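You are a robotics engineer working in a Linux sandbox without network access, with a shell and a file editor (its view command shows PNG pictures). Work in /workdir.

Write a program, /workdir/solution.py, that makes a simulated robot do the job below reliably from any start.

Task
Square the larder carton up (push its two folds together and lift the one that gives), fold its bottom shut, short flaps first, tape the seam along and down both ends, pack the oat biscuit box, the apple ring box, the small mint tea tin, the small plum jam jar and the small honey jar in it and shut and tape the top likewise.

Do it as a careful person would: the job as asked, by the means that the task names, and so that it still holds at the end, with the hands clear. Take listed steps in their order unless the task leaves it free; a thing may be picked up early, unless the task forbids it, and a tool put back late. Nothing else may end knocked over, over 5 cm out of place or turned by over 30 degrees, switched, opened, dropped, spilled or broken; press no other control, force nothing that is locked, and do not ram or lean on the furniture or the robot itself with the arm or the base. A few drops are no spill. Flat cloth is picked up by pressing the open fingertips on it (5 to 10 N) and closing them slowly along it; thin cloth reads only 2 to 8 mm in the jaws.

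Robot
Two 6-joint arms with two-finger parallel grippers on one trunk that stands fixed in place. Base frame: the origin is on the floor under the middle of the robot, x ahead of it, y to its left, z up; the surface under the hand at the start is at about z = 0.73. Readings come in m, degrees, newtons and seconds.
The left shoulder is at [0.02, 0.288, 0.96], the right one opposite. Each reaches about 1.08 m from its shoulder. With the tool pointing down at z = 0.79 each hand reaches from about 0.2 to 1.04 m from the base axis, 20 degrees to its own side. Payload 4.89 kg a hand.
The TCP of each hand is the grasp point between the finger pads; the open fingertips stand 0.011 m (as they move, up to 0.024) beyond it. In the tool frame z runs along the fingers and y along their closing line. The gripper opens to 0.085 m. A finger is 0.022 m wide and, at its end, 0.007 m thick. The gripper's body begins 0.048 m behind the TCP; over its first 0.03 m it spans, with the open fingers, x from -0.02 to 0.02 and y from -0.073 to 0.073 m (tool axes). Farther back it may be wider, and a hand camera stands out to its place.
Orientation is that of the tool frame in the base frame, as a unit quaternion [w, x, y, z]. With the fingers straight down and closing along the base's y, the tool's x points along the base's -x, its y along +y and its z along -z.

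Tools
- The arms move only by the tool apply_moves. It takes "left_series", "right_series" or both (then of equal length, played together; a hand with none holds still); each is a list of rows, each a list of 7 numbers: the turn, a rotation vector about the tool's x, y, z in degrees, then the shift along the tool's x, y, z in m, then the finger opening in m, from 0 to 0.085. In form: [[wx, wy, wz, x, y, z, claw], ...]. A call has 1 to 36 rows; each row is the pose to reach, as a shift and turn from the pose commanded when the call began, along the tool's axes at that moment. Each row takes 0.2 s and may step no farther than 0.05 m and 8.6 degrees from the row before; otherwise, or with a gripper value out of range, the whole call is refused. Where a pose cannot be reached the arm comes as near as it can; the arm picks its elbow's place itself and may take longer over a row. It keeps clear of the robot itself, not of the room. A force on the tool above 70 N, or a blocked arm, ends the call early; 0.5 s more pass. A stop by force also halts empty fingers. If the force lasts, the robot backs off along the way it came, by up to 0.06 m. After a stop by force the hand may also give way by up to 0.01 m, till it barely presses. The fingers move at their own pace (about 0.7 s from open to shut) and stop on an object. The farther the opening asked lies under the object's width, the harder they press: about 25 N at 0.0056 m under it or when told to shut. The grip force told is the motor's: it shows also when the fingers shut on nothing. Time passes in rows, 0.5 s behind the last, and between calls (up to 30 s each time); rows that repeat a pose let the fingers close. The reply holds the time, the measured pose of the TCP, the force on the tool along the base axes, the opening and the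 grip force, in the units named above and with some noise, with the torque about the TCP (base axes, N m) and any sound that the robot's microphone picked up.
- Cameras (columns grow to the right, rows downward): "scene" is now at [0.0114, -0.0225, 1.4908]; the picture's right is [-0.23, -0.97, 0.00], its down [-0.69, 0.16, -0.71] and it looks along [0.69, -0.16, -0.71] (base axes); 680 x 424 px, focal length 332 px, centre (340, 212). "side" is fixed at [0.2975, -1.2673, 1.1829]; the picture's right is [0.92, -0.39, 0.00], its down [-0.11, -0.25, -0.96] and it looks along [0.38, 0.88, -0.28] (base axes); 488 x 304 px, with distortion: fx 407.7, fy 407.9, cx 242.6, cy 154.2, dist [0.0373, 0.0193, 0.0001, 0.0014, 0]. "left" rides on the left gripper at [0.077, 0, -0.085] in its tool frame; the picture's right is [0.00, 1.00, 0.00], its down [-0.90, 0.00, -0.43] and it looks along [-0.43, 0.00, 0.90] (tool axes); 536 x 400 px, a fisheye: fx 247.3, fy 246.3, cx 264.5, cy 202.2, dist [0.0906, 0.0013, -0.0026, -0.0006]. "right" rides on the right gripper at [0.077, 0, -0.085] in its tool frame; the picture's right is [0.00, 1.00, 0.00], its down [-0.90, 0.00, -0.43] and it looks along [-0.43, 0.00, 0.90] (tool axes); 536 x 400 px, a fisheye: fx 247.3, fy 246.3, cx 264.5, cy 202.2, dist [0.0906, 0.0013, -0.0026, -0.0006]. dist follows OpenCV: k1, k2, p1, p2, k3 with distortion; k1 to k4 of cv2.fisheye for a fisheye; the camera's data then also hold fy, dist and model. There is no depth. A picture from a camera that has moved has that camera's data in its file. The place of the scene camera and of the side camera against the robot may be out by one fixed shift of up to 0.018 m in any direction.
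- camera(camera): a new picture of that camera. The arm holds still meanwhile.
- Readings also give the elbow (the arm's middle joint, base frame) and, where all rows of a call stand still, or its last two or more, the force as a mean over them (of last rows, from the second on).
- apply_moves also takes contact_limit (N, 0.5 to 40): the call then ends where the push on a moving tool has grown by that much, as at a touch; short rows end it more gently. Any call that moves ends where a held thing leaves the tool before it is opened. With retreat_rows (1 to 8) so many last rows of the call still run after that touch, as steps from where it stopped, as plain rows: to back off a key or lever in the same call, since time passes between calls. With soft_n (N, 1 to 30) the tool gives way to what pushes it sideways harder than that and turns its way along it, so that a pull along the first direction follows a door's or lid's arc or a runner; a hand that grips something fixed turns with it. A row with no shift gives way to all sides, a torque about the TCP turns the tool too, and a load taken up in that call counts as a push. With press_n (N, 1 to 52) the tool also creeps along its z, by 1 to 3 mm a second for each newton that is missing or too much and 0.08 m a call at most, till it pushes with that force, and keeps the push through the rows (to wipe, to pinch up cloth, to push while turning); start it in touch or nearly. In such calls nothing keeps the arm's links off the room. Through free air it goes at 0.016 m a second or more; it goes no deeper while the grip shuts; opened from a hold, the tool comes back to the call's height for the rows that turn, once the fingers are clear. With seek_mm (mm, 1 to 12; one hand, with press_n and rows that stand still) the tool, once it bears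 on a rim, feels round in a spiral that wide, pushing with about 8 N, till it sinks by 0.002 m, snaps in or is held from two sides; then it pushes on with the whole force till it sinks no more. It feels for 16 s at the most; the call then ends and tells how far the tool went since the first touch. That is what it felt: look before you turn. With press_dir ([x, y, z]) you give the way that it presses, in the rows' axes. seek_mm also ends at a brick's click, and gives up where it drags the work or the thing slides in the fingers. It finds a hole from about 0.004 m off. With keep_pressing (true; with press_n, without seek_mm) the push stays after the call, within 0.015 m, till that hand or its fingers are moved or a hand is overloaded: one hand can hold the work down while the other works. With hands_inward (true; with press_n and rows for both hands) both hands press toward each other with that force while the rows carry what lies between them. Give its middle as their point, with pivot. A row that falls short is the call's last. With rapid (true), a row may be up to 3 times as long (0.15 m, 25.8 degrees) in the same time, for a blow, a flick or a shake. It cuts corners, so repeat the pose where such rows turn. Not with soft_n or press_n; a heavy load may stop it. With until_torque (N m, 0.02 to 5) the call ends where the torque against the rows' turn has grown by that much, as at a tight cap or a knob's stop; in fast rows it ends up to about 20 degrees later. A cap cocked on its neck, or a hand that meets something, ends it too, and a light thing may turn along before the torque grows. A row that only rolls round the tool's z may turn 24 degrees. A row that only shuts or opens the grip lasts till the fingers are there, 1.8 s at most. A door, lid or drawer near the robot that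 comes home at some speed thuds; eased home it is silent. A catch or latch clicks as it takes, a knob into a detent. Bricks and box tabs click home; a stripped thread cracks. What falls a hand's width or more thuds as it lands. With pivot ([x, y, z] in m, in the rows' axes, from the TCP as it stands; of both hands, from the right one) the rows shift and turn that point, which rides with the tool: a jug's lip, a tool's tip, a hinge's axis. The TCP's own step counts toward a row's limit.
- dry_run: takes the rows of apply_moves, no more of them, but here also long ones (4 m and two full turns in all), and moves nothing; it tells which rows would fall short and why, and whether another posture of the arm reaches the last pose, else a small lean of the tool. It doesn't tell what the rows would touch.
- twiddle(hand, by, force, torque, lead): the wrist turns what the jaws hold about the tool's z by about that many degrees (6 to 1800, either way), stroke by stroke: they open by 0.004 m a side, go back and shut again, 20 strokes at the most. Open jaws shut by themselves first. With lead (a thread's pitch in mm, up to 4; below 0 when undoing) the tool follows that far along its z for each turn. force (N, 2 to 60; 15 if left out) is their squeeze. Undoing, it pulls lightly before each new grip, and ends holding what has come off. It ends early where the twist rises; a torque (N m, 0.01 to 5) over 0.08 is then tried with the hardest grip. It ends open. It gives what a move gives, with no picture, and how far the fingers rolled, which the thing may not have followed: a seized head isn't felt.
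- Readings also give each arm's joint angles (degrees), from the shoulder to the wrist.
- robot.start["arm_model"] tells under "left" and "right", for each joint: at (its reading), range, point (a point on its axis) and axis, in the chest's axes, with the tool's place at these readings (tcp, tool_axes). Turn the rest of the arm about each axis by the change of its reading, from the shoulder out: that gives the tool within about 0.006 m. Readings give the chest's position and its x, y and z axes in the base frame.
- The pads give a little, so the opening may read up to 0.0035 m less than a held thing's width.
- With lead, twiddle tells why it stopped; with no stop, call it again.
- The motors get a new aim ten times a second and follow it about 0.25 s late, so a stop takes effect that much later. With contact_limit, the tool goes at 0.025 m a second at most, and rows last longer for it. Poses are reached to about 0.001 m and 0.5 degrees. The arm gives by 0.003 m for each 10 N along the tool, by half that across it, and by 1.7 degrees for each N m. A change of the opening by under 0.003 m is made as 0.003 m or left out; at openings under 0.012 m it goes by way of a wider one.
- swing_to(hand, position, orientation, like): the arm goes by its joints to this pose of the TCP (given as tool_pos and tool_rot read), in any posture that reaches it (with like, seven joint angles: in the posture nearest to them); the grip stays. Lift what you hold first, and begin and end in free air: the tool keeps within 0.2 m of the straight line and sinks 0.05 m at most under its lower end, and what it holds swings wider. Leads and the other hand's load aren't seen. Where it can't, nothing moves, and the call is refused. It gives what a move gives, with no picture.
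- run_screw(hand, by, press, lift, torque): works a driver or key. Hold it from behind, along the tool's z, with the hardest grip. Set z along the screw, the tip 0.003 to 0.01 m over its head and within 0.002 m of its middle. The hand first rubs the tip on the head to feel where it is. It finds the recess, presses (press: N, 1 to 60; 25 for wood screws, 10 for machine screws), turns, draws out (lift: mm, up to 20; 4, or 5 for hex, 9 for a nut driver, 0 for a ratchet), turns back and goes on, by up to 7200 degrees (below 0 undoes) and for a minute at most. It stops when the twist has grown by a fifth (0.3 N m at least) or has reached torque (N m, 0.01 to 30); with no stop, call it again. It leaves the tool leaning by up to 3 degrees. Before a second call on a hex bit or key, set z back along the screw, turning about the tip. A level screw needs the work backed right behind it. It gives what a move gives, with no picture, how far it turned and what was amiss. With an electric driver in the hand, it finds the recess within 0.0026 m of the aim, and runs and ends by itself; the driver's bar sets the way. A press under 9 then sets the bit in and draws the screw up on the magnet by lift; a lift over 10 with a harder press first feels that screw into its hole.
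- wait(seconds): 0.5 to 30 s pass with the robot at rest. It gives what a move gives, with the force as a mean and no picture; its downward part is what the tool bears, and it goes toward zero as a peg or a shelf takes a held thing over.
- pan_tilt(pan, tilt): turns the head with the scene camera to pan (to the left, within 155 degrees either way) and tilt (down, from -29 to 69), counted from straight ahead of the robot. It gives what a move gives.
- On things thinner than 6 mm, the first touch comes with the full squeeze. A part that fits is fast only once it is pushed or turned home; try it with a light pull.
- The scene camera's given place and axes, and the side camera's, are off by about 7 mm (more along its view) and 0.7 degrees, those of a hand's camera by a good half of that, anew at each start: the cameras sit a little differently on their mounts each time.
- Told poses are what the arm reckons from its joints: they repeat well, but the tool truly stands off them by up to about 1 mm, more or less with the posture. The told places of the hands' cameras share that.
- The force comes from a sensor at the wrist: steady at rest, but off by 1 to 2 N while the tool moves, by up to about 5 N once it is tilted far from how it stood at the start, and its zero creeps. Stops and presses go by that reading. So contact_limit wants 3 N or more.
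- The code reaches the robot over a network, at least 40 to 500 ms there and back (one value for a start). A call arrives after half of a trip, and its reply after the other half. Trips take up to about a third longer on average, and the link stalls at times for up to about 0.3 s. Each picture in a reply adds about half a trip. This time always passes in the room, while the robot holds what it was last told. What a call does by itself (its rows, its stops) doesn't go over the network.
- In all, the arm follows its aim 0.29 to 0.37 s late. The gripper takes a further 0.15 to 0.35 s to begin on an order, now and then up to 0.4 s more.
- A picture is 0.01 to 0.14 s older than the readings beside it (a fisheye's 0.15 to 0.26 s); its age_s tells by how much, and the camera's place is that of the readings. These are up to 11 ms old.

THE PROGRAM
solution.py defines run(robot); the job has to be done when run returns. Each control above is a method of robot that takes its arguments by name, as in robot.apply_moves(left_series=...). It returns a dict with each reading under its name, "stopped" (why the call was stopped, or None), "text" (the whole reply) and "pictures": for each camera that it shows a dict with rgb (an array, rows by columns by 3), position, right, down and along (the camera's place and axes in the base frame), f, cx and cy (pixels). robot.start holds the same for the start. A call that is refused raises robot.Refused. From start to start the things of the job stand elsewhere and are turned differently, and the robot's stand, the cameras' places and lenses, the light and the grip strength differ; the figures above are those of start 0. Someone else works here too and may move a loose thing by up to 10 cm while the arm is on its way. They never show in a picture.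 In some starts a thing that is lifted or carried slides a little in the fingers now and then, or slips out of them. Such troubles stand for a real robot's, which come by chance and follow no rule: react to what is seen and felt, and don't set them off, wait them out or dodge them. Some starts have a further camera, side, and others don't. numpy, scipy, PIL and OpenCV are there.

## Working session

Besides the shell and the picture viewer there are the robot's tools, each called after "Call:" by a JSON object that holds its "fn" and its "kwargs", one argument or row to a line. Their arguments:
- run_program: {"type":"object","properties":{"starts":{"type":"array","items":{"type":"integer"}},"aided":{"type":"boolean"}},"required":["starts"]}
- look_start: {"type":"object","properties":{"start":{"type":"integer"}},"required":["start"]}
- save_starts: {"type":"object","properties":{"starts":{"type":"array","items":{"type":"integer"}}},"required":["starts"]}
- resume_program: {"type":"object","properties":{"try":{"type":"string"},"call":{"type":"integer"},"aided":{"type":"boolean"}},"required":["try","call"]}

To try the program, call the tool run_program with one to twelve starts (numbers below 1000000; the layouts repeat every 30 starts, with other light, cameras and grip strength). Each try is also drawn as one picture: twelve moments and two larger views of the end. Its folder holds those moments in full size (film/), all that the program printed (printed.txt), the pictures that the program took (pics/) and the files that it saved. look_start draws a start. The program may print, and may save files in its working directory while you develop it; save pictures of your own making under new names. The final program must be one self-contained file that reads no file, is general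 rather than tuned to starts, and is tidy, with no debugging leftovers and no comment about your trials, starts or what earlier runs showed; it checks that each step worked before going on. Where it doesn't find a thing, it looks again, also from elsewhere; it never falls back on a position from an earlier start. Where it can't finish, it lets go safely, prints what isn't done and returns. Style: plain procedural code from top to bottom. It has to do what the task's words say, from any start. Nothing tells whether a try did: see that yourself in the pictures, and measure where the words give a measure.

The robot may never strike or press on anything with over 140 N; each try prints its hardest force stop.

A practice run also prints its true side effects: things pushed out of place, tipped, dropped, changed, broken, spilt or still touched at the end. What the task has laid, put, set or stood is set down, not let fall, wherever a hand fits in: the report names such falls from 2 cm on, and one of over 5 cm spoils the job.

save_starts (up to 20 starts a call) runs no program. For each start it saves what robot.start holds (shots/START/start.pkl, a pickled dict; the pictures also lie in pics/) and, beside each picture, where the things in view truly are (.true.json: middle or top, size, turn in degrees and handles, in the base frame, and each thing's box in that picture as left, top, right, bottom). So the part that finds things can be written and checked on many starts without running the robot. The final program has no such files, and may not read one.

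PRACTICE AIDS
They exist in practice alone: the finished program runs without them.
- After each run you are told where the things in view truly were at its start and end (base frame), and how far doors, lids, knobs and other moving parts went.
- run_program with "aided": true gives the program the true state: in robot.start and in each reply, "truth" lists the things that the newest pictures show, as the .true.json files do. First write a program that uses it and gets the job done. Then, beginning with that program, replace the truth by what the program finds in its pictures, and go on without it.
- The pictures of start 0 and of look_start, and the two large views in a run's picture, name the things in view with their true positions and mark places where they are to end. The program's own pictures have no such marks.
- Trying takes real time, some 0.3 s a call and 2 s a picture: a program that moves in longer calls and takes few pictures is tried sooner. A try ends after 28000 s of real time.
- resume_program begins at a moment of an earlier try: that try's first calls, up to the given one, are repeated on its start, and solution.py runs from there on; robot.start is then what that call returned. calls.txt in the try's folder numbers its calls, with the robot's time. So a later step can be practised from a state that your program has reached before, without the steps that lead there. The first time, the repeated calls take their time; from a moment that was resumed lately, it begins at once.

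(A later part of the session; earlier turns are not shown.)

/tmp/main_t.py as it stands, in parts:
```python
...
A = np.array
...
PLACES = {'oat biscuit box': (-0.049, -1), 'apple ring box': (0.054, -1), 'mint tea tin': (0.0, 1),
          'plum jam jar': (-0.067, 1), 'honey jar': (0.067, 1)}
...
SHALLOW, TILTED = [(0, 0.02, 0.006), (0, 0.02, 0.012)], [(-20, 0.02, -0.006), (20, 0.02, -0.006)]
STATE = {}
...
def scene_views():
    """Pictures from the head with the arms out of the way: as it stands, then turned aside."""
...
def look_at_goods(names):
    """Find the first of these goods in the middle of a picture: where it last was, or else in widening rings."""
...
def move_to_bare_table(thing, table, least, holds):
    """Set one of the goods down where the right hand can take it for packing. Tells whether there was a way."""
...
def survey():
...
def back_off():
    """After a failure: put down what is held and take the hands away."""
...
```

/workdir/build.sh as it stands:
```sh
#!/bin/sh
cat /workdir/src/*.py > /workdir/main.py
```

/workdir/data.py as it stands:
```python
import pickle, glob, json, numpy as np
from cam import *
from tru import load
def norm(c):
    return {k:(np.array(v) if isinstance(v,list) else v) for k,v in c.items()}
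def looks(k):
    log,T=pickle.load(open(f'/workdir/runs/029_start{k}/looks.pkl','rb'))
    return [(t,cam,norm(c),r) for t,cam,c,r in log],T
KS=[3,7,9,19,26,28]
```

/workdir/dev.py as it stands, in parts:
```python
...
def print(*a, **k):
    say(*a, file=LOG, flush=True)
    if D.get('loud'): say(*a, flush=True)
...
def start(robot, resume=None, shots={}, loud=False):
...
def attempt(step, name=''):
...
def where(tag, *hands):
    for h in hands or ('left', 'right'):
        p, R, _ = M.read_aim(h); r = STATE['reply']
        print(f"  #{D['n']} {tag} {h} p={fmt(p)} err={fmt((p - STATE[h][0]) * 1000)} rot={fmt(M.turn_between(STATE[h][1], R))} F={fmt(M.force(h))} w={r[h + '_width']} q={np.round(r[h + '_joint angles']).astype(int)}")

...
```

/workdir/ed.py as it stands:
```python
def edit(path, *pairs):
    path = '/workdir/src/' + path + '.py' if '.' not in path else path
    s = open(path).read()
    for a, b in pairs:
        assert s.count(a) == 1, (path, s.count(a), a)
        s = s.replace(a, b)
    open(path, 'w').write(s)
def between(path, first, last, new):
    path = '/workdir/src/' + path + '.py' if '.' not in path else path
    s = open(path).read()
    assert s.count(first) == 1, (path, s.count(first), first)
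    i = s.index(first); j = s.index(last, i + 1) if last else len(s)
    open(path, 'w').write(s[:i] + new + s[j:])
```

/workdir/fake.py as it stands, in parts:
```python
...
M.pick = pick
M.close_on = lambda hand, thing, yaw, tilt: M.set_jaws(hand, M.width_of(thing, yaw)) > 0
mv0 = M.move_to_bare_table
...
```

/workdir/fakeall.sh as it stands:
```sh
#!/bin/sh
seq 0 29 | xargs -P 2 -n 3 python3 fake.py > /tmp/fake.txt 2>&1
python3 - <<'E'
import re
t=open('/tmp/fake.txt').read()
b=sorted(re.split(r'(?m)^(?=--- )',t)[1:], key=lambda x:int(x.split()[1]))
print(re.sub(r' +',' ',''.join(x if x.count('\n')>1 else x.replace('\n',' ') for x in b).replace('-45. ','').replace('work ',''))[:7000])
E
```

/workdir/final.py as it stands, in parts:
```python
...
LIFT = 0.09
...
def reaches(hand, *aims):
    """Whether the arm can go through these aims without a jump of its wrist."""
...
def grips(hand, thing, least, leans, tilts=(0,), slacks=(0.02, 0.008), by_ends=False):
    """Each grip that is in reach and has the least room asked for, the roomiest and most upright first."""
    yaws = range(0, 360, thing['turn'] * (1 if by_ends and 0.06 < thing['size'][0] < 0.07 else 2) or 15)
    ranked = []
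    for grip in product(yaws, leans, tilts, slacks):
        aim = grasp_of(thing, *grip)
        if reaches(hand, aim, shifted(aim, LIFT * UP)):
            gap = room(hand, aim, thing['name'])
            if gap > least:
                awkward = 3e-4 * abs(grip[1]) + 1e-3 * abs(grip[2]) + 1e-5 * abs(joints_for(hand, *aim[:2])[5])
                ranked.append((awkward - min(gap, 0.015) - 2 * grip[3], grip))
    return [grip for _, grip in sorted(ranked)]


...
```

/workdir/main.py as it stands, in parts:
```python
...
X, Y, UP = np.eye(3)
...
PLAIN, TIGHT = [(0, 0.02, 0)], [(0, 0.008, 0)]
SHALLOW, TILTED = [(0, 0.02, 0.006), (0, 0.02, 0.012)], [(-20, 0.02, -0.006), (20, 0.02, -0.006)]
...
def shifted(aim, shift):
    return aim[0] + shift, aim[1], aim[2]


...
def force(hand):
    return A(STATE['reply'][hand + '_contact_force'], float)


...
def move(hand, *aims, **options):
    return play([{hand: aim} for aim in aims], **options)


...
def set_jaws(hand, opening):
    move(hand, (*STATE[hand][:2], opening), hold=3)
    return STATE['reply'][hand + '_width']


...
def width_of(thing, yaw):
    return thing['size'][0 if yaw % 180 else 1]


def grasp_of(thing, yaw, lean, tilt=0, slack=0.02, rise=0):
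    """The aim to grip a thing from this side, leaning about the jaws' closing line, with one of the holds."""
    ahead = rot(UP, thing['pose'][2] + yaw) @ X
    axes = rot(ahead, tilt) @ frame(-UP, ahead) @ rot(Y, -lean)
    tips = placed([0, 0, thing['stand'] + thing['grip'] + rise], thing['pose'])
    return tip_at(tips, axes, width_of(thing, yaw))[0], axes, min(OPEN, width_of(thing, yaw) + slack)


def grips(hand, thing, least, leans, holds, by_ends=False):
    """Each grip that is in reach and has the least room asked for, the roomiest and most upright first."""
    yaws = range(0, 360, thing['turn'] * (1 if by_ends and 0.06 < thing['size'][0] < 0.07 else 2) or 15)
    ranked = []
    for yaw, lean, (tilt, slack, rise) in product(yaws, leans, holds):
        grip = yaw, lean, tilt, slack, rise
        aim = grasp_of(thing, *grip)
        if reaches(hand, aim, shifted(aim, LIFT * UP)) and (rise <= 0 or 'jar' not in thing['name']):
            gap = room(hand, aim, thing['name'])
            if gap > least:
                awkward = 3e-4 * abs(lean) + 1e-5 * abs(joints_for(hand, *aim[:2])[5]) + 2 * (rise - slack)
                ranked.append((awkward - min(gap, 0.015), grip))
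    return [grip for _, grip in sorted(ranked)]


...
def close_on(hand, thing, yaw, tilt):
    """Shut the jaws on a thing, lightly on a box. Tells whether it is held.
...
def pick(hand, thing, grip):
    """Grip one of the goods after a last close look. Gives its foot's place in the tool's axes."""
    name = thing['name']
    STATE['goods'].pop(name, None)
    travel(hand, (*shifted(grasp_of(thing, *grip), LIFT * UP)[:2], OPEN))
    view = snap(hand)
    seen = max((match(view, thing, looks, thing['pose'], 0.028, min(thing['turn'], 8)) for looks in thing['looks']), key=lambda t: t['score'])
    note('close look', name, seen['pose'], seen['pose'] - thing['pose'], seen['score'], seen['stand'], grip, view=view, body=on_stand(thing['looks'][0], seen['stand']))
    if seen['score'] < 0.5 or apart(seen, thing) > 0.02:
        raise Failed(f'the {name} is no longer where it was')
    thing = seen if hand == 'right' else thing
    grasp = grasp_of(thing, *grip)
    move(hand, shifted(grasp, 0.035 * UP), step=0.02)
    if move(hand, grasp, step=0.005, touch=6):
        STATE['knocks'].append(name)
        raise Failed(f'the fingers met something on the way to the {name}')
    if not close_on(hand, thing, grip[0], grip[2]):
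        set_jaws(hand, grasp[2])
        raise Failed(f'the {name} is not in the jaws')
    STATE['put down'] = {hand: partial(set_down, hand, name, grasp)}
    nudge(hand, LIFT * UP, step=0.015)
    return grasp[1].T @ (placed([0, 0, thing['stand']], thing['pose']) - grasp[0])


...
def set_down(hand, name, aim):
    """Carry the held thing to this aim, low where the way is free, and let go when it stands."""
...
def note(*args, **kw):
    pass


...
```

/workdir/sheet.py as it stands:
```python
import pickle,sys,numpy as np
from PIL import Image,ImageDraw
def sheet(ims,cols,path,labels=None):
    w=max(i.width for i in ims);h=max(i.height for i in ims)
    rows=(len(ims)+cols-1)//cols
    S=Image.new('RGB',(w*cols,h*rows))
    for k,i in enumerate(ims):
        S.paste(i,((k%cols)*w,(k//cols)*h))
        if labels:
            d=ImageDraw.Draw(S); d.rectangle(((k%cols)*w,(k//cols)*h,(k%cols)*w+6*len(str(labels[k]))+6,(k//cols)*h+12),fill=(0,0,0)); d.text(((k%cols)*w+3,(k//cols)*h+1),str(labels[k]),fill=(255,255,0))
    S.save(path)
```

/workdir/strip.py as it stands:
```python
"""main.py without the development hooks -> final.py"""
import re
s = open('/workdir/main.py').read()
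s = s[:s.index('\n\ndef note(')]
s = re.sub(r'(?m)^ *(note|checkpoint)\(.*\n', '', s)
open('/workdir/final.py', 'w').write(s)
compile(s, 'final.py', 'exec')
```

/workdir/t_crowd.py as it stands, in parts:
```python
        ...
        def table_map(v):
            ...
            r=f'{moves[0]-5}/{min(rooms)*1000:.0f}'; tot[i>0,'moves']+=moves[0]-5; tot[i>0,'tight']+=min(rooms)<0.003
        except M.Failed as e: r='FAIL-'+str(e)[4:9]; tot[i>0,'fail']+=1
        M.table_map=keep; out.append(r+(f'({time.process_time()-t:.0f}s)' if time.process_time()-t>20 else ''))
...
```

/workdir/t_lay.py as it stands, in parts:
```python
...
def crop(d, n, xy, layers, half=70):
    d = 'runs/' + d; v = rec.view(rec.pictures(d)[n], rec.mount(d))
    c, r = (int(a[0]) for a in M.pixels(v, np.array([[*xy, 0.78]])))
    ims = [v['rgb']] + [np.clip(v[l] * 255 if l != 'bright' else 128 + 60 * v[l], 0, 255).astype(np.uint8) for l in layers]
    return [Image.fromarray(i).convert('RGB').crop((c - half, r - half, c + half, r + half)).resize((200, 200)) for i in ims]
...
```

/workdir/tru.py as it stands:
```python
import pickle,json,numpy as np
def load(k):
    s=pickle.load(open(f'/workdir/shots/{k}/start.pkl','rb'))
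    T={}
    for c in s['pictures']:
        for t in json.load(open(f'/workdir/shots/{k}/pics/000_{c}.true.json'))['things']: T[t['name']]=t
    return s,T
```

Call:
{"fn": "resume_program", "kwargs": {
  "try": "081_start157",
  "call": 188,
  "aided": true
}}

```text
start 157: the program ran to its end; ended at 1022 s after 54 calls; force stops 0; side effects: none; picture: runs/082_start157/film.png
truly, at the start (base frame, m): oat biscuit box middle [0.87, 0.003, 0.761], turned 1.0 degrees; larder carton inside top [0.818, -0.302, 0.808], turned -95.0 degrees; apple ring box middle [0.847, 0.093, 0.765], turned 1.0 degrees; small mint tea tin middle [0.766, 0.002, 0.774], turned 1.0 degrees; small plum jam jar middle [0.781, -0.088, 0.771], turned 1.0 degrees; small honey jar middle [0.877, -0.087, 0.771], turned 1.0 degrees; larder carton front bottom flap middle [0.774, -0.298, 0.732], turned to 0.0 degrees (shut 90.0, open 0.0); larder carton back bottom flap middle [0.76, -0.447, 0.741], turned to 0.0 degrees (shut 90.0, open 0.0); larder carton left bottom flap middle [0.781, -0.263, 0.738], turned to 0.0 degrees (shut 90.0, open 0.0); larder carton right bottom flap middle [0.761, -0.482, 0.734], turned to -0.0 degrees (shut 90.0, open 0.0); larder carton back wall middle [0.848, -0.455, 0.741], turned to 178.0 degrees (shut 90.0, open 0.0); larder carton left wall middle [0.866, -0.271, 0.738], turned to 2.0 degrees (shut 90.0, open 0.0); larder carton right wall middle [0.845, -0.49, 0.734], turned to 2.0 degrees (shut 90.0, open 0.0); larder goods board middle [0.828, 0.003, 0.735], turned 1.0 degrees
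truly, at the end (base frame, m): larder carton middle [0.934, -0.255, 0.782], turned -50.0 degrees; oat biscuit box middle [0.825, -0.288, 0.758], turned 129.0 degrees; larder carton inside top [0.875, -0.304, 0.738], turned -50.0 degrees; apple ring box middle [0.884, -0.366, 0.762], turned -50.0 degrees; small mint tea tin middle [0.766, 0.002, 0.774], turned 1.0 degrees; small plum jam jar middle [0.781, -0.088, 0.771], turned 1.0 degrees; small honey jar middle [0.877, -0.087, 0.771], turned 1.0 degrees; larder carton right top flap middle [0.947, -0.39, 0.867], turned to -0.0 degrees (shut 90.0, open 0.0); larder carton back top flap middle [0.817, -0.354, 0.871], turned to 0.1 degrees (shut 90.0, open 0.0); larder carton front top flap middle [0.933, -0.255, 0.871], turned to 1.1 degrees (shut 90.0, open 0.0); larder carton left top flap middle [0.803, -0.219, 0.867], turned to 0.0 degrees (shut 90.0, open 0.0); larder carton right wall middle [0.947, -0.39, 0.782], turned to 89.9 degrees (shut 90.0, open 0.0); larder carton back wall middle [0.816, -0.354, 0.782], turned to 90.1 degrees (shut 90.0, open 0.0); larder carton right bottom flap middle [0.923, -0.36, 0.736], turned to 89.8 degrees (shut 90.0, open 0.0); larder carton back bottom flap middle [0.846, -0.329, 0.732], turned to 90.1 degrees (shut 90.0, open 0.0); larder carton left wall middle [0.803, -0.219, 0.782], turned to 89.9 degrees (shut 90.0, open 0.0)
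truly, parts that move: larder carton front bottom flap turns from 90 (shut) to 0 (open) degrees: 0 at the start, -1.5 to 90.3 on the way, 90.2 at the end; larder carton back bottom flap turns from 90 (shut) to 0 (open) degrees: 0 at the start, -7.7 to 90.3 on the way, 90.1 at the end; larder carton left bottom flap turns from 90 (shut) to 0 (open) degrees: 0 at the start, 0 to 119 on the way, 89.8 at the end; larder carton right bottom flap turns from 90 (shut) to 0 (open) degrees: -0 at the start, -0 to 114.8 on the way, 89.8 at the end; larder carton back wall turns from 90 (shut) to 0 (open) degrees: 178 at the start, 45 to 178 on the way, 90.1 at the end; larder carton left wall turns from 90 (shut) to 0 (open) degrees: 2 at the start, 2 to 135 on the way, 89.9 at the end; larder carton right wall turns from 90 (shut) to 0 (open) degrees: 2 at the start, 2 to 135 on the way, 89.9 at the end; larder carton back top flap turns from 90 (shut) to 0 (open) degrees: 0 at the start, -7.5 to 4.6 on the way, 0.1 at the end
```

```bash
cd /workdir && cut -c1-210 runs/082_start157/log.txt | grep -v "truth " ; cat /tmp/crowd0.txt
```

```text
  #0 0s calibration: [0.8639 -0.3067 -96.2] [1.2 2.8 8.4] [0.2824 -0.2145 0.5735] (0.9177 0.8269 0.7825) (0.7822 0.6507 0.5109) 
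  #0 0s survey: [0.969 -0.6862 -5.4] [0.88 -0.31 -50.0] [0.79 -0.07 0.73] 
== pack the oat biscuit box (call 1, 770s, cpu 11)
  #3 776s carton: [0.8746 -0.306 -50.3] 0.8553 
  #5 781s goods: {mint :([0.7683 0.0001 -0.6115] 0.01 0.068 1.0), plum :([0.782 -0.0889 0] 0.01 0.062 1.0), honey:([0.8777 -0.089 -0] 0.01 0.062 0.9868), oat b:([0.8611 0.0262 -4.7] 0.01 0.042 0.7006)} 
  #7 815s goods: {oat b:([0.8611 0.0302 -3.1] 0.01 0.042 1.0), mint :([0.7693 0.0015 -0.6095] 0.01 0.068 1.0), honey:([0.8772 -0.0879 -0] 0.01 0.062 0.9633), apple:([0.8493 0.0906 0.0774] 0.01 0.05 0.836)} 
  #11 854s close look: apple ring box [0.846 0.0912 0.3563] [-0.0033 0.0006 0.2789] 0.9514 0.01 (180 0 0 0.02 0.012) 
  #14 861s grip: 0.0445 22.0 [-0.5 -0.3 1.1] 
  #20 879s arrived: left [0.1 -2.2 2.2] [0 -0.1146 0] 
     moved ple ring box by [-0.07 0.088 -0.01] to [0.777, 0.181, 0.755] 0.0 0
  #23 887s goods: {oat b:([0.8617 0.0299 -2.3] 0.01 0.042 1.0), mint :([0.7693 0.0013 -0.5277] 0.01 0.068 1.0), honey:([0.8769 -0.088 0] 0.01 0.062 0.9732), apple:([0.7835 0.1742 -0.8538] 0.01 0.05 0.8699)} 
  #25 921s close look: oat biscuit box [0.8625 0.0333 -1.9] [0.0007 0.0034 0.4027] 0.9981 0.01 (180 12 0 0.02 0) 
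  #28 928s grip: 0.0484 14.0 [0.7 -0.4 -0.4] 
  #33 948s set: oat biscuit box True [-0.0023 -0.0025 0.0004] [-1.3 0.6 0.6] 
== pack the apple ring box (call 36, 955s, cpu 103)
     moved  biscuit box by [-0.035 -0.32 -0.003] to [0.825, -0.288, 0.758] 129.0 0
  #39 966s carton: [0.8748 -0.3058 -50.3] 0.8594 
  #41 972s goods: {mint :([0.7665 0.0042 1.4] 0.01 0.068 1.0), apple:([0.7785 0.1795 -0.7618] 0 0.05 0.89)} 
  #43 989s close look: apple ring box [0.7795 0.1822 -1.4] [0.001 0.0027 -0.684] 0.9229 0 (180 12 0 0.02 0) 
  #46 996s grip: 0.0448 21.1 [1.0 -1.1 1.5] 
  #51 1015s set: apple ring box True [-0.0018 -0.0019 -0.0008] [0.3 -0.2 1.5] 
== pack the mint tea tin (call 54, 1022s, cpu 116)
0 1/8 2/20 2/20 FAIL-oat b(20s) 1/8 | 2 0/9 1/5 1/14 1/14 0/14 | 4 1/10 1/7 2/19 1/4 2/19 | 6 5/8 5/8 5/19 5/4 5/9 | 8 3/10 3/10 3/16 3/12 3/5 | 10 3/9 3/13 3/14 2/6 3/6 | 12 0/9 0/8 0/6 0/10 0/7 | 14 1/8 1/17 1/17 1/5 1/17 | 16 1/9 2/6 2/6 2/6 2/6 | 18 0/9 1/16 0/15 0/5 1/5 | 20 4/10 4/5 4/5 4/14 4/15 | 22 2/9 3/12 2/4 2/7 3/13 | 24 0/10 1/15 1/19 1/5 1/6 | 26 3/6 3/8 3/5 3/14 3/11 | 28 0/9 1/16 0/15 0/13 0/20 | 
 {(0, 0.02, 0): 499, (False, 'moves'): 24, (False, 'tight'): np.int64(0), (True, 'moves'): 114, (True, 'tight'): np.int64(0), (True, 'fail'): 1, (0, 0.008, 0): 5, (0, 0.02, 0.012): 5}
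```

```bash
cd /workdir && cat > solution.py <<'E'
import sys
sys.path.insert(0, '/workdir')
import dev, rec, main as M
from main import *

def run(robot):
    S = rec.survey('/workdir/runs/081_start157')
    dev.start(robot)
    STATE.update({**S, 'carton': A([0.875, -0.304, -50.]), 'knocks': ['oat']})
    M.back_off()
    names = list(PLACES)
    look_at_goods(names); look_at_goods(names[1:])
    def shift(name, holds):
        thing = look_at_goods([name] + [n for n in names if n != name])
        dev.print(name, move_to_bare_table(thing, table_map(next(scene_views())), 0.002, holds))
    for name, holds in (('mint tea tin', TILTED), ('honey jar', TILTED), ('oat biscuit box', TILTED), ('apple ring box', TILTED)):
        dev.attempt(partial(shift, name, holds), name)
    for name in names[:2]:
        dev.attempt(partial(pack, [name] + [n for n in names[1:] if n != name]), name)
E
sed "s/except M.Failed as e: r=/except M.Failed as e: print(k,i,w,{n[:3]:t['pose'].round(3).tolist() for n,t in G.items()},{n[:3]:t['pose'].round(3).tolist() for n,t in S['goods'].items()},moves); r=/" t_crowd.py > /tmp/t_crowd2.py; cp /tmp/t_crowd2.py t_crowd2.py; python t_crowd2.py /tmp/main_t.py '[0]'; (python t_crowd2.py /tmp/main_t.py 'range(1,30,2)' > /tmp/crowd1.txt 2>&1 &)
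```

```text
0 3 [  0.73  -0.27 -45.  ] {'oat': [0.862, 0.026, -95.0], 'app': [0.918, 0.03, -95.0], 'min': [0.835, 0.12, -95.0], 'plu': [0.744, 0.114, -95.0], 'hon': [0.736, 0.018, -95.0]} {'oat': [0.862, 0.026, -95.0], 'app': [0.918, 0.03, -95.0], 'plu': [0.744, 0.114, -95.0], 'hon': [0.736, 0.018, -95.0], 'min': [0.66, 0.16, -5.0]} [1]
0 1/8 2/20 2/20 FAIL-oat b(20s) 1/8 | 
 {(0, 0.02, 0): 27, (False, 'moves'): 1, (False, 'tight'): np.int64(0), (True, 'moves'): 5, (True, 'tight'): np.int64(0), (True, 'fail'): 1}
```

Call:
{"fn": "resume_program", "kwargs": {
  "try": "081_start157",
  "call": 188,
  "aided": true
}}

```text
start 157: the program ran to its end; ended at 1344 s after 105 calls; force stops 0; side effects: none; picture: runs/083_start157/film.png
truly, at the start (base frame, m): oat biscuit box middle [0.87, 0.003, 0.761], turned 1.0 degrees; larder carton inside top [0.818, -0.302, 0.808], turned -95.0 degrees; apple ring box middle [0.847, 0.093, 0.765], turned 1.0 degrees; small mint tea tin middle [0.766, 0.002, 0.774], turned 1.0 degrees; small plum jam jar middle [0.781, -0.088, 0.771], turned 1.0 degrees; small honey jar middle [0.877, -0.087, 0.771], turned 1.0 degrees; larder carton front bottom flap middle [0.774, -0.298, 0.732], turned to 0.0 degrees (shut 90.0, open 0.0); larder carton back bottom flap middle [0.76, -0.447, 0.741], turned to 0.0 degrees (shut 90.0, open 0.0); larder carton left bottom flap middle [0.781, -0.263, 0.738], turned to 0.0 degrees (shut 90.0, open 0.0); larder carton right bottom flap middle [0.761, -0.482, 0.734], turned to -0.0 degrees (shut 90.0, open 0.0); larder carton back wall middle [0.848, -0.455, 0.741], turned to 178.0 degrees (shut 90.0, open 0.0); larder carton left wall middle [0.866, -0.271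, 0.738], turned to 2.0 degrees (shut 90.0, open 0.0); larder carton right wall middle [0.845, -0.49, 0.734], turned to 2.0 degrees (shut 90.0, open 0.0); larder goods board middle [0.828, 0.003, 0.735], turned 1.0 degrees
truly, at the end (base frame, m): larder carton middle [0.934, -0.255, 0.782], turned -50.0 degrees; oat biscuit box middle [0.823, -0.285, 0.758], turned 130.0 degrees; apple ring box middle [0.777, 0.182, 0.755], turned 1.0 degrees; small mint tea tin middle [0.799, -0.462, 0.764], turned 45.0 degrees; small plum jam jar middle [0.781, -0.088, 0.771], turned 1.0 degrees; small honey jar middle [0.806, -0.575, 0.761], turned 49.0 degrees; larder goods board middle [0.828, 0.003, 0.735], turned 1.0 degrees; siphon cap middle [0.95, 0.119, 0.516], turned -90.0 degrees; larder carton left top flap middle [0.803, -0.219, 0.867], turned to 0.0 degrees (shut 90.0, open 0.0); larder carton left wall middle [0.803, -0.219, 0.782], turned to 89.9 degrees (shut 90.0, open 0.0); sprouting tier middle [0.973, 0.001, 0.527], turned -90.0 degrees
truly, parts that move: larder carton front bottom flap turns from 90 (shut) to 0 (open) degrees: 0 at the start, 0 to 90.2 on the way, 90.2 at the end; larder carton back bottom flap turns from 90 (shut) to 0 (open) degrees: 0 at the start, 0 to 90.1 on the way, 90.1 at the end; larder carton left bottom flap turns from 90 (shut) to 0 (open) degrees: 0 at the start, 0 to 89.9 on the way, 89.9 at the end; larder carton right bottom flap turns from 90 (shut) to 0 (open) degrees: -0 at the start, -0 to 89.9 on the way, 89.9 at the end; larder carton back wall turns from 90 (shut) to 0 (open) degrees: 178 at the start, 90.1 to 178 on the way, 90.1 at the end; larder carton left wall turns from 90 (shut) to 0 (open) degrees: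 2 at the start, 2 to 89.9 on the way, 89.9 at the end; larder carton right wall turns from 90 (shut) to 0 (open) degrees: 2 at the start, 2 to 89.9 on the way, 89.9 at the end; larder carton back top flap turns from 90 (shut) to 0 (open) degrees: 0.1 at the start, 0.1 to 0.1 on the way, 0.1 at the end
#102 apple ring box: it slipped out of the fingers
```

```bash
cd /workdir && cut -c1-190 runs/083_start157/log.txt | grep -v "truth \|goods:" ; cat /tmp/crowd1.txt
```

```text
  #0 0s calibration: [0.8639 -0.3067 -96.2] [1.2 2.8 8.4] [0.2824 -0.2145 0.5735] (0.9177 0.8269 0.7825) (0.7822 0.6507 0.5109) 
  #0 0s survey: [0.969 -0.6862 -5.4] [0.88 -0.31 -50.0] [0.79 -0.07 0.73] 
  #13 891s close look: mint tea tin [0.768 0.004 0.7154] [-0.0002 0.0043 1.3] 1 0.01 (180 0 20 0.02 -0.006) 
  #16 898s step: 0.0568 20.7 [0.6 1.6 5.4] 
  #18 900s step: 0.056 26.6 [1.7 0.5 5.9] 
  #20 904s step: 0.0543 34.5 [0.7 0.1 4.3] 
  #22 907s grip: 0.0535 30.2 [0.9 0.8 0.9] 
mint tea tin True
     moved mint tea tin by [0.033 -0.464 -0.01] to [0.799, -0.462, 0.764] 45.0 0
  #33 976s close look: honey jar [0.8789 -0.0849 -0] [0.0003 0.0038 -0] 0.9998 0.01 (195 0 20 0.02 -0.006) 
  #36 983s step: 0.0557 19.5 [1.0 -0.6 3.3] 
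  #38 STOP stopped in row 3 (right hand): the held thing left the tool; the commanded pose is now the measured one
  #39 988s step: 0.0549 19.7 [-1.0 -0.1 5.0] 
  #41 991s step: 0.0549 34.4 [1.7 0.3 -1.6] 
  #43 994s grip: 0.0549 34.2 [1.8 0.6 -2.0] 
honey jar True
     moved ll honey jar by [-0.071 -0.488 -0.01] to [0.806, -0.575, 0.761] 49.0 0
oat biscuit box False
apple ring box False
  #58 1095s carton: [0.8747 -0.3058 -50.2] 0.8464 
  #64 1146s close look: apple ring box [0.8462 0.0907 0.9389] [-0.003 -0.0001 0.8074] 0.9441 0.01 (180 0 0 0.02 0.012) 
  #67 1153s grip: 0.0445 21.6 [-0.6 0.2 0.8] 
     moved ple ring box by [-0.069 0.088 -0.01] to [0.778, 0.181, 0.755] 0.0 0
  #77 1205s close look: oat biscuit box [0.8614 0.0332 -1.4] [0.0006 0.0034 0.1501] 0.9996 0.01 (180 12 0 0.02 0) 
  #80 1212s grip: 0.0484 13.7 [1.8 0.1 3.1] 
  #85 1232s set: oat biscuit box True [-0.0023 -0.0014 0.0007] [-2.0 1.2 1.4] 
     moved  biscuit box by [-0.037 -0.317 -0.003] to [0.823, -0.285, 0.758] 130.0 0
  #91 1250s carton: [0.8746 -0.3056 -50.3] 0.8413 
  #98 1334s close look: apple ring box [0.7806 0.182 -0.8625] [0.0036 0.0013 -0.1169] 0.9262 0 (180 12 0 0.02 0) 
  #101 1341s grip: 0.0445 21.1 [1.4 -0.3 2.1] 
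  #102 STOP stopped in row 6 (right hand): the held thing left the tool; the commanded pose is now the measured one
FAILED at #102 apple ring box: Failed('it slipped out of the fingers') @pack:1556 pack_first:1543 pick:1448 nudge:227 move:223 play:216
1 3/7 4/5 3/19 3/7 4/6 | 3 5/5 5/5 5/5 5/5 5/5 | 5 3/7 4/4 4/5 3/18 3/16 | 7 0/8 0/11 1/19 1/19 0/6 | 9 3/9 3/19 3/5 3/11 3/5 | 11 0/9 0/8 1/15 0/11 0/4 | 13 0/8 0/7 1/6 0/4 1/16 | 15 0/10 0/8 1/6 1/11 0/7 | 17 3/9 2/5 2/5 2/6 3/11 | 19 2/6 2/6 2/7 2/15 1/15 | 21 5/9 5/12 5/16 5/7 5/6 | 23 3/9 3/6 3/9 3/10 3/10 | 25 1/9 1/6 1/9 2/17 1/12 | 27 2/9 3/14 3/14 2/7 2/5 | 29 1/7 2/4 1/17 1/17 1/6 | 
 {(0, 0.02, 0): 524, (False, 'moves'): 31, (False, 'tight'): np.int64(0), (True, 'moves'): 135, (True, 'tight'): np.int64(0), (0, 0.02, 0.012): 6, (0, 0.008, 0): 11}
```

```bash
cd /workdir && python - <<'E'
from ed import *
between('f_pack', 'def close_on(', 'def pick(', '''def close_on(hand, thing, yaw, tilt):
    """Shut the jaws on a thing. Tells whether it is held.

    On a box they go by steps, and no farther than it resists: tilted jaws meet its edges early and would crush it.
    """
    squeezes = [0.008]
    if 'box' in thing['name']:
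        squeezes = [-0.0049, -0.0016, 0.0017] * bool(tilt) + [0.005, 0.0083]
    for squeeze in squeezes:
        opening = width_of(thing, yaw) - squeeze
        width = set_jaws(hand, opening)
        note('grip', width, STATE['reply'][hand + '_grip_force'], force(hand))
        if width > opening + 0.002:
            return width < opening + 0.016
    return False


''')
E
./build.sh
cat > solution.py <<'E'
import sys
sys.path.insert(0, '/workdir')
import dev, rec, main as M
from main import *

def run(robot):
    S = rec.survey('/workdir/runs/081_start157')
    dev.start(robot)
    STATE.update({**S, 'carton': A([0.875, -0.304, -50.]), 'knocks': ['oat']})
    M.back_off()
    names = list(PLACES)
    def see(name):
        return look_at_goods([name] + [n for n in names if n != name])
    see(names[0])
    move_to_bare_table(see(names[1]), table_map(next(scene_views())), 0.002, SHALLOW)
    def again(name, holds):
        thing = see(name)
        found = grips('right', thing, 0.003, range(-32, 33, 8), holds)
        dev.print(name, found[:2])
        pick('right', thing, found[0])
        dev.where('lifted', 'right')
        move('right', shifted(STATE['right'], 0.1 * UP), shifted(STATE['right'], 0.1 * UP - 0.1 * Y), STATE['right'], step=0.045)
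        dev.where('carried', 'right')
        set_down('right', name, grasp_of(thing, *found[0][:2]))
    for name, holds in ((names[0], TILTED), (names[1], TILTED), (names[0], PLAIN), (names[1], PLAIN)):
        if not dev.attempt(partial(again, name, holds), name):
            M.back_off()
E
```

```text
(no output)
```

Call:
{"fn": "resume_program", "kwargs": {
  "try": "081_start157",
  "call": 188,
  "aided": true
}}

```text
start 157: the program ran to its end; ended at 1121 s after 79 calls; force stops 0; side effects: none; picture: runs/084_start157/film.png
truly, at the start (base frame, m): oat biscuit box middle [0.87, 0.003, 0.761], turned 1.0 degrees; larder carton inside top [0.818, -0.302, 0.808], turned -95.0 degrees; apple ring box middle [0.847, 0.093, 0.765], turned 1.0 degrees; small mint tea tin middle [0.766, 0.002, 0.774], turned 1.0 degrees; small plum jam jar middle [0.781, -0.088, 0.771], turned 1.0 degrees; small honey jar middle [0.877, -0.087, 0.771], turned 1.0 degrees; larder carton front bottom flap middle [0.774, -0.298, 0.732], turned to 0.0 degrees (shut 90.0, open 0.0); larder carton back bottom flap middle [0.76, -0.447, 0.741], turned to 0.0 degrees (shut 90.0, open 0.0); larder carton left bottom flap middle [0.781, -0.263, 0.738], turned to 0.0 degrees (shut 90.0, open 0.0); larder carton right bottom flap middle [0.761, -0.482, 0.734], turned to -0.0 degrees (shut 90.0, open 0.0); larder carton back wall middle [0.848, -0.455, 0.741], turned to 178.0 degrees (shut 90.0, open 0.0); larder carton left wall middle [0.866, -0.271, 0.738], turned to 2.0 degrees (shut 90.0, open 0.0); larder carton right wall middle [0.845, -0.49, 0.734], turned to 2.0 degrees (shut 90.0, open 0.0); larder goods board middle [0.828, 0.003, 0.735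], turned 1.0 degrees
truly, at the end (base frame, m): larder carton middle [0.934, -0.255, 0.782], turned -50.0 degrees; oat biscuit box middle [0.86, 0.031, 0.761], turned -2.0 degrees; apple ring box middle [0.786, -0.443, 0.755], turned 92.0 degrees; small mint tea tin middle [0.766, 0.002, 0.774], turned 1.0 degrees; small plum jam jar middle [0.781, -0.088, 0.771], turned 1.0 degrees; small honey jar middle [0.877, -0.087, 0.771], turned 1.0 degrees
truly, parts that move: larder carton front bottom flap turns from 90 (shut) to 0 (open) degrees: 0 at the start, 0 to 90.2 on the way, 90.2 at the end; larder carton back bottom flap turns from 90 (shut) to 0 (open) degrees: 0 at the start, 0 to 90.1 on the way, 90.1 at the end; larder carton left bottom flap turns from 90 (shut) to 0 (open) degrees: 0 at the start, 0 to 89.9 on the way, 89.9 at the end; larder carton right bottom flap turns from 90 (shut) to 0 (open) degrees: -0 at the start, -0 to 89.9 on the way, 89.9 at the end; larder carton back wall turns from 90 (shut) to 0 (open) degrees: 178 at the start, 90.1 to 178 on the way, 90.1 at the end; larder carton left wall turns from 90 (shut) to 0 (open) degrees: 2 at the start, 2 to 89.9 on the way, 89.9 at the end; larder carton right wall turns from 90 (shut) to 0 (open) degrees: 2 at the start, 2 to 89.9 on the way, 89.9 at the end; larder carton back top flap turns from 90 (shut) to 0 (open) degrees: 0.1 at the start, 0.1 to 0.1 on the way, 0.1 at the end
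#32 oat biscuit box: it slipped out of the fingers
#45 apple ring box: it slipped out of the fingers
#74 apple ring box: it slipped out of the fingers
```

```bash
cd /workdir && cut -c1-190 runs/084_start157/log.txt | grep -v "truth \|goods:"
```

```text
  #0 0s calibration: [0.8639 -0.3067 -96.2] [1.2 2.8 8.4] [0.2824 -0.2145 0.5735] (0.9177 0.8269 0.7825) (0.7822 0.6507 0.5109) 
  #0 0s survey: [0.969 -0.6862 -5.4] [0.88 -0.31 -50.0] [0.79 -0.07 0.73] 
  #11 860s close look: apple ring box [0.8492 0.0946 -0.2945] [0.0006 0.0031 -0.0071] 0.8679 0.01 (180 16 0 0.02 0.012) 
  #14 867s grip: 0.0445 21.3 [0.5 -0.2 0.2] 
  #21 892s arrived: right [1.3 1.7 -1.5] [-0.1969 -0.0212 -0.0056] 
     moved ple ring box by [-0.066 -0.535 -0.01] to [0.781, -0.442, 0.755] 90.0 0
oat biscuit box [(180, 0, -20, 0.02, -0.006), (180, 8, -20, 0.02, -0.006)]
  #24 921s arrived: right [0.2114 -0.5367 -0.7228] [-0.5282 0.1475 -0.3358] 
  #26 923s close look: oat biscuit box [0.8618 0.0322 -1.6] [-0.0001 0.0021 0.6282] 0.9984 0.01 (180 0 -20 0.02 -0.006) 
  #29 STOP stopped in row 4 (right hand): the held thing left the tool; the commanded pose is now the measured one
  #30 931s grip: 0.0557 0.2 [-0.6 0.2 -1.3] 
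  #31 933s grip: 0.054 9.3 [-0.7 0.5 -0.2] 
  #32 STOP stopped in row 4 (right hand): the held thing left the tool; the commanded pose is now the measured one
FAILED at #32 oat biscuit box: Failed('it slipped out of the fingers') @again:20 pick:1447 nudge:227 move:223 play:216
     moved routing tier by [0 -0.17 0] to [0.973, -0.169, 0.527] -90.0 0
apple ring box [(180, 0, -20, 0.02, -0.006), (0, 0, 20, 0.02, -0.006)]
  #41 979s close look: apple ring box [0.7827 -0.4432 -90.8] [0.0015 0.0006 -0.0841] 0.9276 0 (180 0 -20 0.02 -0.006) 
  #44 986s grip: 0.0521 6.2 [3.0 -0.8 2.3] 
  #45 STOP stopped in row 3 (right hand): the held thing left the tool; the commanded pose is now the measured one
FAILED at #45 apple ring box: Failed('it slipped out of the fingers') @again:20 pick:1447 nudge:227 move:223 play:216
oat biscuit box [(180, 8, 0, 0.02, 0), (0, -8, 0, 0.02, 0)]
     moved routing tier by [0 0.17 0] to [0.973, 0.001, 0.527] -90.0 0
  #54 1034s close look: oat biscuit box [0.8621 0.0332 -2.4] [0.0004 0.0028 0.2982] 0.9945 0.01 (180 8 0 0.02 0) 
  #57 1041s grip: 0.0473 10.1 [0.8 -0.4 1.1] 
  #58 lifted right p=[0.8591 0.0333 0.8744] err=[-0.0945 -0.0014 -0.0681] rot=[-0.0552 0.1973 -0.0947] F=[1.1 -0.5 -1.4] w=0.0473 q=[ 22  67   0  27 101  93  24]
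  #59 carried right p=[0.8586 0.0332 0.8743] err=[-0.5945 -0.1014 -0.1681] rot=[-0.0552 0.1973 -0.0947] F=[0.9 -0.5 -0.7] w=0.0473 q=[ 22  67   0  27 101  93  24]
apple ring box [(0, 0, 0, 0.02, 0), (0, 8, 0, 0.02, 0)]
  #68 1098s close look: apple ring box [0.7806 -0.4408 -91.5] [-0.0011 0.003 0.183] 0.8693 0 (0 0 0 0.02 0) 
  #71 1105s grip: 0.0445 18.6 [0.4 -0.6 0.1] 
  #72 lifted right p=[0.7805 -0.4404 0.8738] err=[-0.0527 0.4107 0.3238] rot=[0.0021 0.1621 -0.2187] F=[-0.5 0.5 -1.7] w=0.0445 q=[ -12   38    0   80  117   90 -101]
  #73 carried right p=[0.7808 -0.4406 0.8732] err=[0.2473 0.2107 -0.2762] rot=[0.0821 0.08 -0.2187] F=[0 0.1 -0.5] w=0.0445 q=[ -12   38    0   80  118   90 -101]
  #74 STOP stopped in row 7 (right hand): the held thing left the tool; the commanded pose is now the measured one
FAILED at #74 apple ring box: Failed('it slipped out of the fingers') @again:24 set_down:1463 travel:257 move:223 play:216
```

```bash
cd /workdir && python - <<'E'
from ed import *
between('f_pack', 'def close_on(', 'def pick(', '''def close_on(hand, thing, yaw):
    """Shut the jaws on a thing; on a box by steps, and no farther than it resists. Tells whether it is held."""
    for squeeze in (0.005, 0.008) if 'box' in thing['name'] else [0.008]:
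        opening = width_of(thing, yaw) - squeeze
        width = set_jaws(hand, opening)
        note('grip', width, STATE['reply'][hand + '_grip_force'], force(hand))
        if width > opening + 0.001:
            return width < opening + 0.016
    return False


''')
edit('f_pack', ("close_on(hand, thing, grip[0], grip[2])", "close_on(hand, thing, grip[0])"),
('''    """Each grip that is in reach and has the least room asked for, the roomiest and most upright first."""
''', '''    """Each grip that is in reach and has the least room asked for, the roomiest and most upright first.

    Tilted jaws would crush a box's edges, and a shallow hold would take a jar by its lid.
    """
'''),
('''        if reaches(hand, aim, shifted(aim, LIFT * UP)) and (rise <= 0 or 'jar' not in thing['name']):
''', '''        suits = not (tilt and 'box' in thing['name'] or rise > 0 and 'jar' in thing['name'])
        if suits and reaches(hand, aim, shifted(aim, LIFT * UP)):
'''))
edit('fake.py', ("M.close_on = lambda hand, thing, yaw, tilt:", "M.close_on = lambda hand, thing, yaw:"))
E
./build.sh && python strip.py && cp final.py solution.py && sh fakeall.sh; grep -ciE 'cannot|!!|error' /tmp/fake.txt; diff runs/081_start157/solution.py solution.py
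```

```text
--- 0 [ 0.73 -0.27 ] t=1170 cpu=13 6 --- 1 [ 0.82 -0.21 ] t=1250 cpu=11 8 --- 2 [ 0.78 -0.18 ] t=1111 cpu=8 5 --- 3 [ 0.84 -0.17 -46. ] t=1358 cpu=13 10 --- 4 [ 0.64 -0.19 ] t=1174 cpu=10 6 --- 5 [ 0.78 -0.28 ] t=1255 cpu=12 8 --- 6 [ 0.74 -0.17 ] t=1330 cpu=13 10 --- 7 [ 0.87 -0.33 -49. ] t=1123 cpu=10 5
 square the carton up left knuckle plum 4 touch_down:680
 square the carton up left fore mint 2 square_up:725
--- 8 [ 0.77 -0.23 ] t=1257 cpu=11 8 --- 9 [ 0.72 -0.19 ] t=1255 cpu=16 8 --- 10 [ 0.77 -0.27 ] t=1267 cpu=14 8 --- 11 [ 0.74 -0.25 ] t=1129 cpu=8 5 --- 12 [ 0.74 -0.35 ] t=1128 cpu=13 5 --- 13 [ 0.76 -0.19 ] t=1112 cpu=11 5 --- 14 [ 0.77 -0.31 ] t=1168 cpu=12 6 --- 15 [ 0.78 -0.25 ] t=1124 cpu=11 5 --- 16 [ 0.75 -0.22 ] t=1167 cpu=12 6
 square the carton up left knuckle plum 8 square_up:728
--- 17 [ 0.84 -0.24 -46. ] t=1249 cpu=12 8
 square the carton up left knuckle plum 6 square_up:728
--- 18 [ 0.75 -0.27 ] t=1125 cpu=12 5 --- 19 [ 0.74 -0.27 ] t=1216 cpu=12 7 --- 20 [ 0.8 -0.28 ] t=1335 cpu=13 9
 square the carton up right joint gun 4 touch_down:680
--- 21 [ 0.84 -0.17 -46. ] t=1366 cpu=13 10 --- 22 [ 0.84 -0.24 -46. ] t=1211 cpu=10 7 --- 23 [ 0.78 -0.14 ] t=1235 cpu=11 8
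 square the carton up left knuckle plum 3 square_up:725
 square the carton up left knuckle honey 4 square_up:728
--- 24 [ 0.78 -0.3 ] t=1124 cpu=11 5 --- 25 [ 0.68 -0.26 ] t=1160 cpu=10 6 --- 26 [ 0.89 -0.3 -50. ] t=1284 cpu=17 8 min:l(0, 40, 0, 0.02, 0) --- 27 [ 0.78 -0.21 ] t=1201 cpu=12 7 --- 28 [ 0.73 -0.25 ] t=1112 cpu=10 5
 square the carton up right knuckle gun 5 touch_down:680
--- 29 [ 0.79 -0.18 ] t=1181 cpu=9 6 
0
45a46,49
> # Holds on the goods: the tilt across the closing line, the jaws' slack, and how much higher than usual the fingertips go.
> PLAIN, TIGHT = [(0, 0.02, 0)], [(0, 0.008, 0)]
> SHALLOW, TILTED = [(0, 0.02, 0.006), (0, 0.02, 0.012)], [(-20, 0.02, -0.006), (20, 0.02, -0.006)]
> 
93a98,102
> def beyond(opening):
>     """How far the fingertips stand beyond the TCP."""
>     return np.sqrt(0.05715 ** 2 - (opening / 2 - 0.0062) ** 2) - 0.0333
> 
> 
96,97c105
<     beyond = np.sqrt(0.05715 ** 2 - (opening / 2 - 0.0062) ** 2) - 0.0333
<     return point - axes @ [*across, beyond], axes, opening
---
>     return point - axes @ [*across, beyond(opening)], axes, opening
1331c1339,1340
<     fingers = [box([-0.011, 0, 0.011], [-half - out, half + out], [z]) for out, z in ((0.009, 0.015), (0.009, 0.003), (0.02, -0.014), (0.031, -0.028))]
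---
>     profile = (0.009, beyond(aim[2])), (0.009, 0.003), (0.02, -0.014), (0.031, -0.028)
>     fingers = [box([-0.011, 0, 0.011], [-half - out, half + out], [z]) for out, z in profile]
1350,1351c1359,1360
< def grasp_of(thing, yaw, lean, tilt=0, slack=0.02):
<     """The aim to grip a thing: leaning about the jaws' closing line, tilted across it, the jaws so much wider than it."""
---
> def grasp_of(thing, yaw, lean, tilt=0, slack=0.02, rise=0):
>     """The aim to grip a thing from this side, leaning about the jaws' closing line, with one of the holds."""
1354c1363
<     tips = placed([0, 0, thing['stand'] + thing['grip'] - 3e-4 * abs(tilt)], thing['pose'])
---
>     tips = placed([0, 0, thing['stand'] + thing['grip'] + rise], thing['pose'])
1358,1359c1367,1371
< def grips(hand, thing, least, leans, tilts=(0,), slacks=(0.02, 0.008), by_ends=False):
<     """Each grip that is in reach and has the least room asked for, the roomiest and most upright first."""
---
> def grips(hand, thing, least, leans, holds, by_ends=False):
>     """Each grip that is in reach and has the least room asked for, the roomiest and most upright first.
> 
>     Tilted jaws would crush a box's edges, and a shallow hold would take a jar by its lid.
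>     """
1362c1374,1375
<     for grip in product(yaws, leans, tilts, slacks):
---
>     for yaw, lean, (tilt, slack, rise) in product(yaws, leans, holds):
>         grip = yaw, lean, tilt, slack, rise
1364c1377,1378
<         if reaches(hand, aim, shifted(aim, LIFT * UP)):
---
>         suits = not (tilt and 'box' in thing['name'] or rise > 0 and 'jar' in thing['name'])
>         if suits and reaches(hand, aim, shifted(aim, LIFT * UP)):
1367,1368c1381,1382
<                 awkward = 3e-4 * abs(grip[1]) + 1e-3 * abs(grip[2]) + 1e-5 * abs(joints_for(hand, *aim[:2])[5])
<                 ranked.append((awkward - min(gap, 0.015) - 2 * grip[3], grip))
---
>                 awkward = 3e-4 * abs(lean) + 1e-5 * abs(joints_for(hand, *aim[:2])[5]) + 2 * (rise - slack)
>                 ranked.append((awkward - min(gap, 0.015), grip))
1376a1391,1400
> def close_on(hand, thing, yaw):
>     """Shut the jaws on a thing; on a box by steps, and no farther than it resists. Tells whether it is held."""
>     for squeeze in (0.005, 0.008) if 'box' in thing['name'] else [0.008]:
>         opening = width_of(thing, yaw) - squeeze
>         width = set_jaws(hand, opening)
>         if width > opening + 0.001:
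>             return width < opening + 0.016
>     return False
> 
> 
1378c1402
<     """Grip one of the goods after a last close look, boxes lightly. Gives its foot's place in the tool's axes."""
---
>     """Grip one of the goods after a last close look. Gives its foot's place in the tool's axes."""
1392,1394c1416
<     asked = width_of(thing, grip[0]) - (0.005 if 'box' in name else 0.008)
<     width = set_jaws(hand, asked)
<     if not asked + 0.001 < width < asked + 0.016:
---
>     if not close_on(hand, thing, grip[0]):
1446c1468
< def move_to_bare_table(thing, table, least):
---
> def move_to_bare_table(thing, table, least, holds):
1454,1455c1476,1477
<     for (margin, tilts), hand in product(((0.027, [0]), (0.015, [0]), (0.015, [-20, 20])), ('left', 'right')):
<         for grip, place in product(grips(hand, thing, least, range(-64, 65, 8), tilts, by_ends=True)[:12], places[free > margin][:1000]):
---
>     for margin, hand in product((0.027, 0.015), ('left', 'right')):
>         for grip, place in product(grips(hand, thing, least, range(-64, 65, 8), holds, by_ends=True)[:12], places[free > margin][:1000]):
1459c1481
<                     grips('right', dict(there, pose=place + [0.01, 0.01, error]), 0.004, packing_leans(name), slacks=[0.02]) for error in (-5, 5)):
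---
>                     grips('right', dict(there, pose=place + [0.01, 0.01, error]), 0.004, packing_leans(name), PLAIN) for error in (-5, 5)):
1472c1494,1496
<     return any(move_to_bare_table(other, table, least) for other in [thing] + sorted(others, key=partial(apart, thing)))
---
>     things = [thing] + sorted(others, key=partial(apart, thing))
>     ways = [*product(things, (PLAIN + TIGHT, SHALLOW)), *product(things, [TILTED])]
>     return any(move_to_bare_table(other, table, least, holds) for other, holds in ways)
1488c1512
<             for grip in grips('right', thing, least, packing_leans(names[0])):
---
>             for grip in grips('right', thing, least, packing_leans(names[0]), PLAIN + TIGHT):
```

```bash
cd /workdir && python - <<'E'
from sheet import sheet
from PIL import Image
ks=[178,150,152,153,154,155,156,158,159,160,161]
sheet([Image.open(f'runs/081_start{k}/film.png').convert('RGB').crop((140,660,540,900)) for k in ks],4,'/tmp/v.png',ks)
E
```

```text
(no output)
```

View /tmp/v.png

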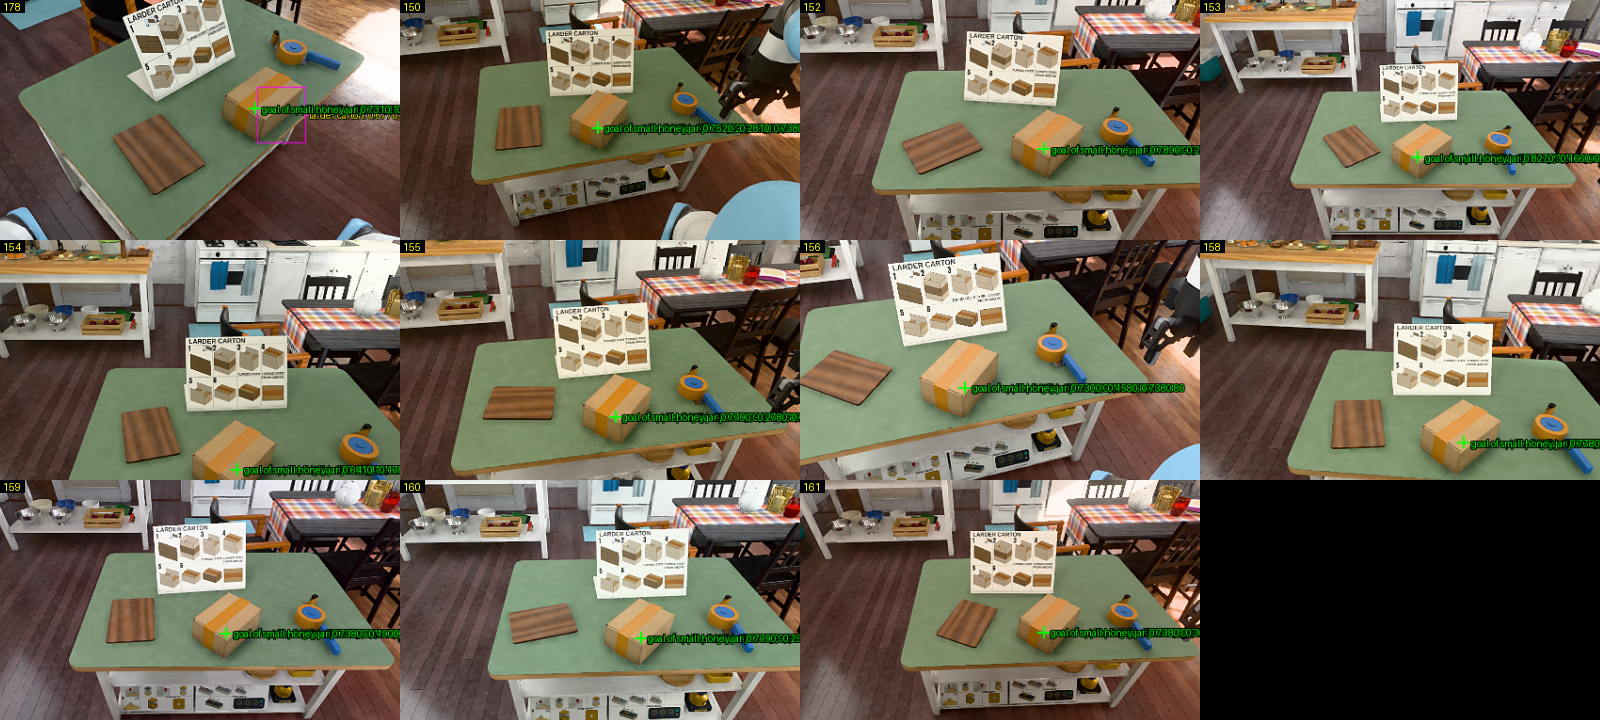

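```bash
cd /workdir && sed -i "s/for squeeze in (0.005, 0.008) if/for squeeze in (0.005, 0.0085) if/" src/f_pack.py && ./build.sh && python strip.py && cp final.py solution.py && python -c "import ast;ast.parse(open('solution.py').read())" && grep -c "note(\|checkpoint" solution.py; rm -rf src_085; cp -r src src_085
```

```text
0
```

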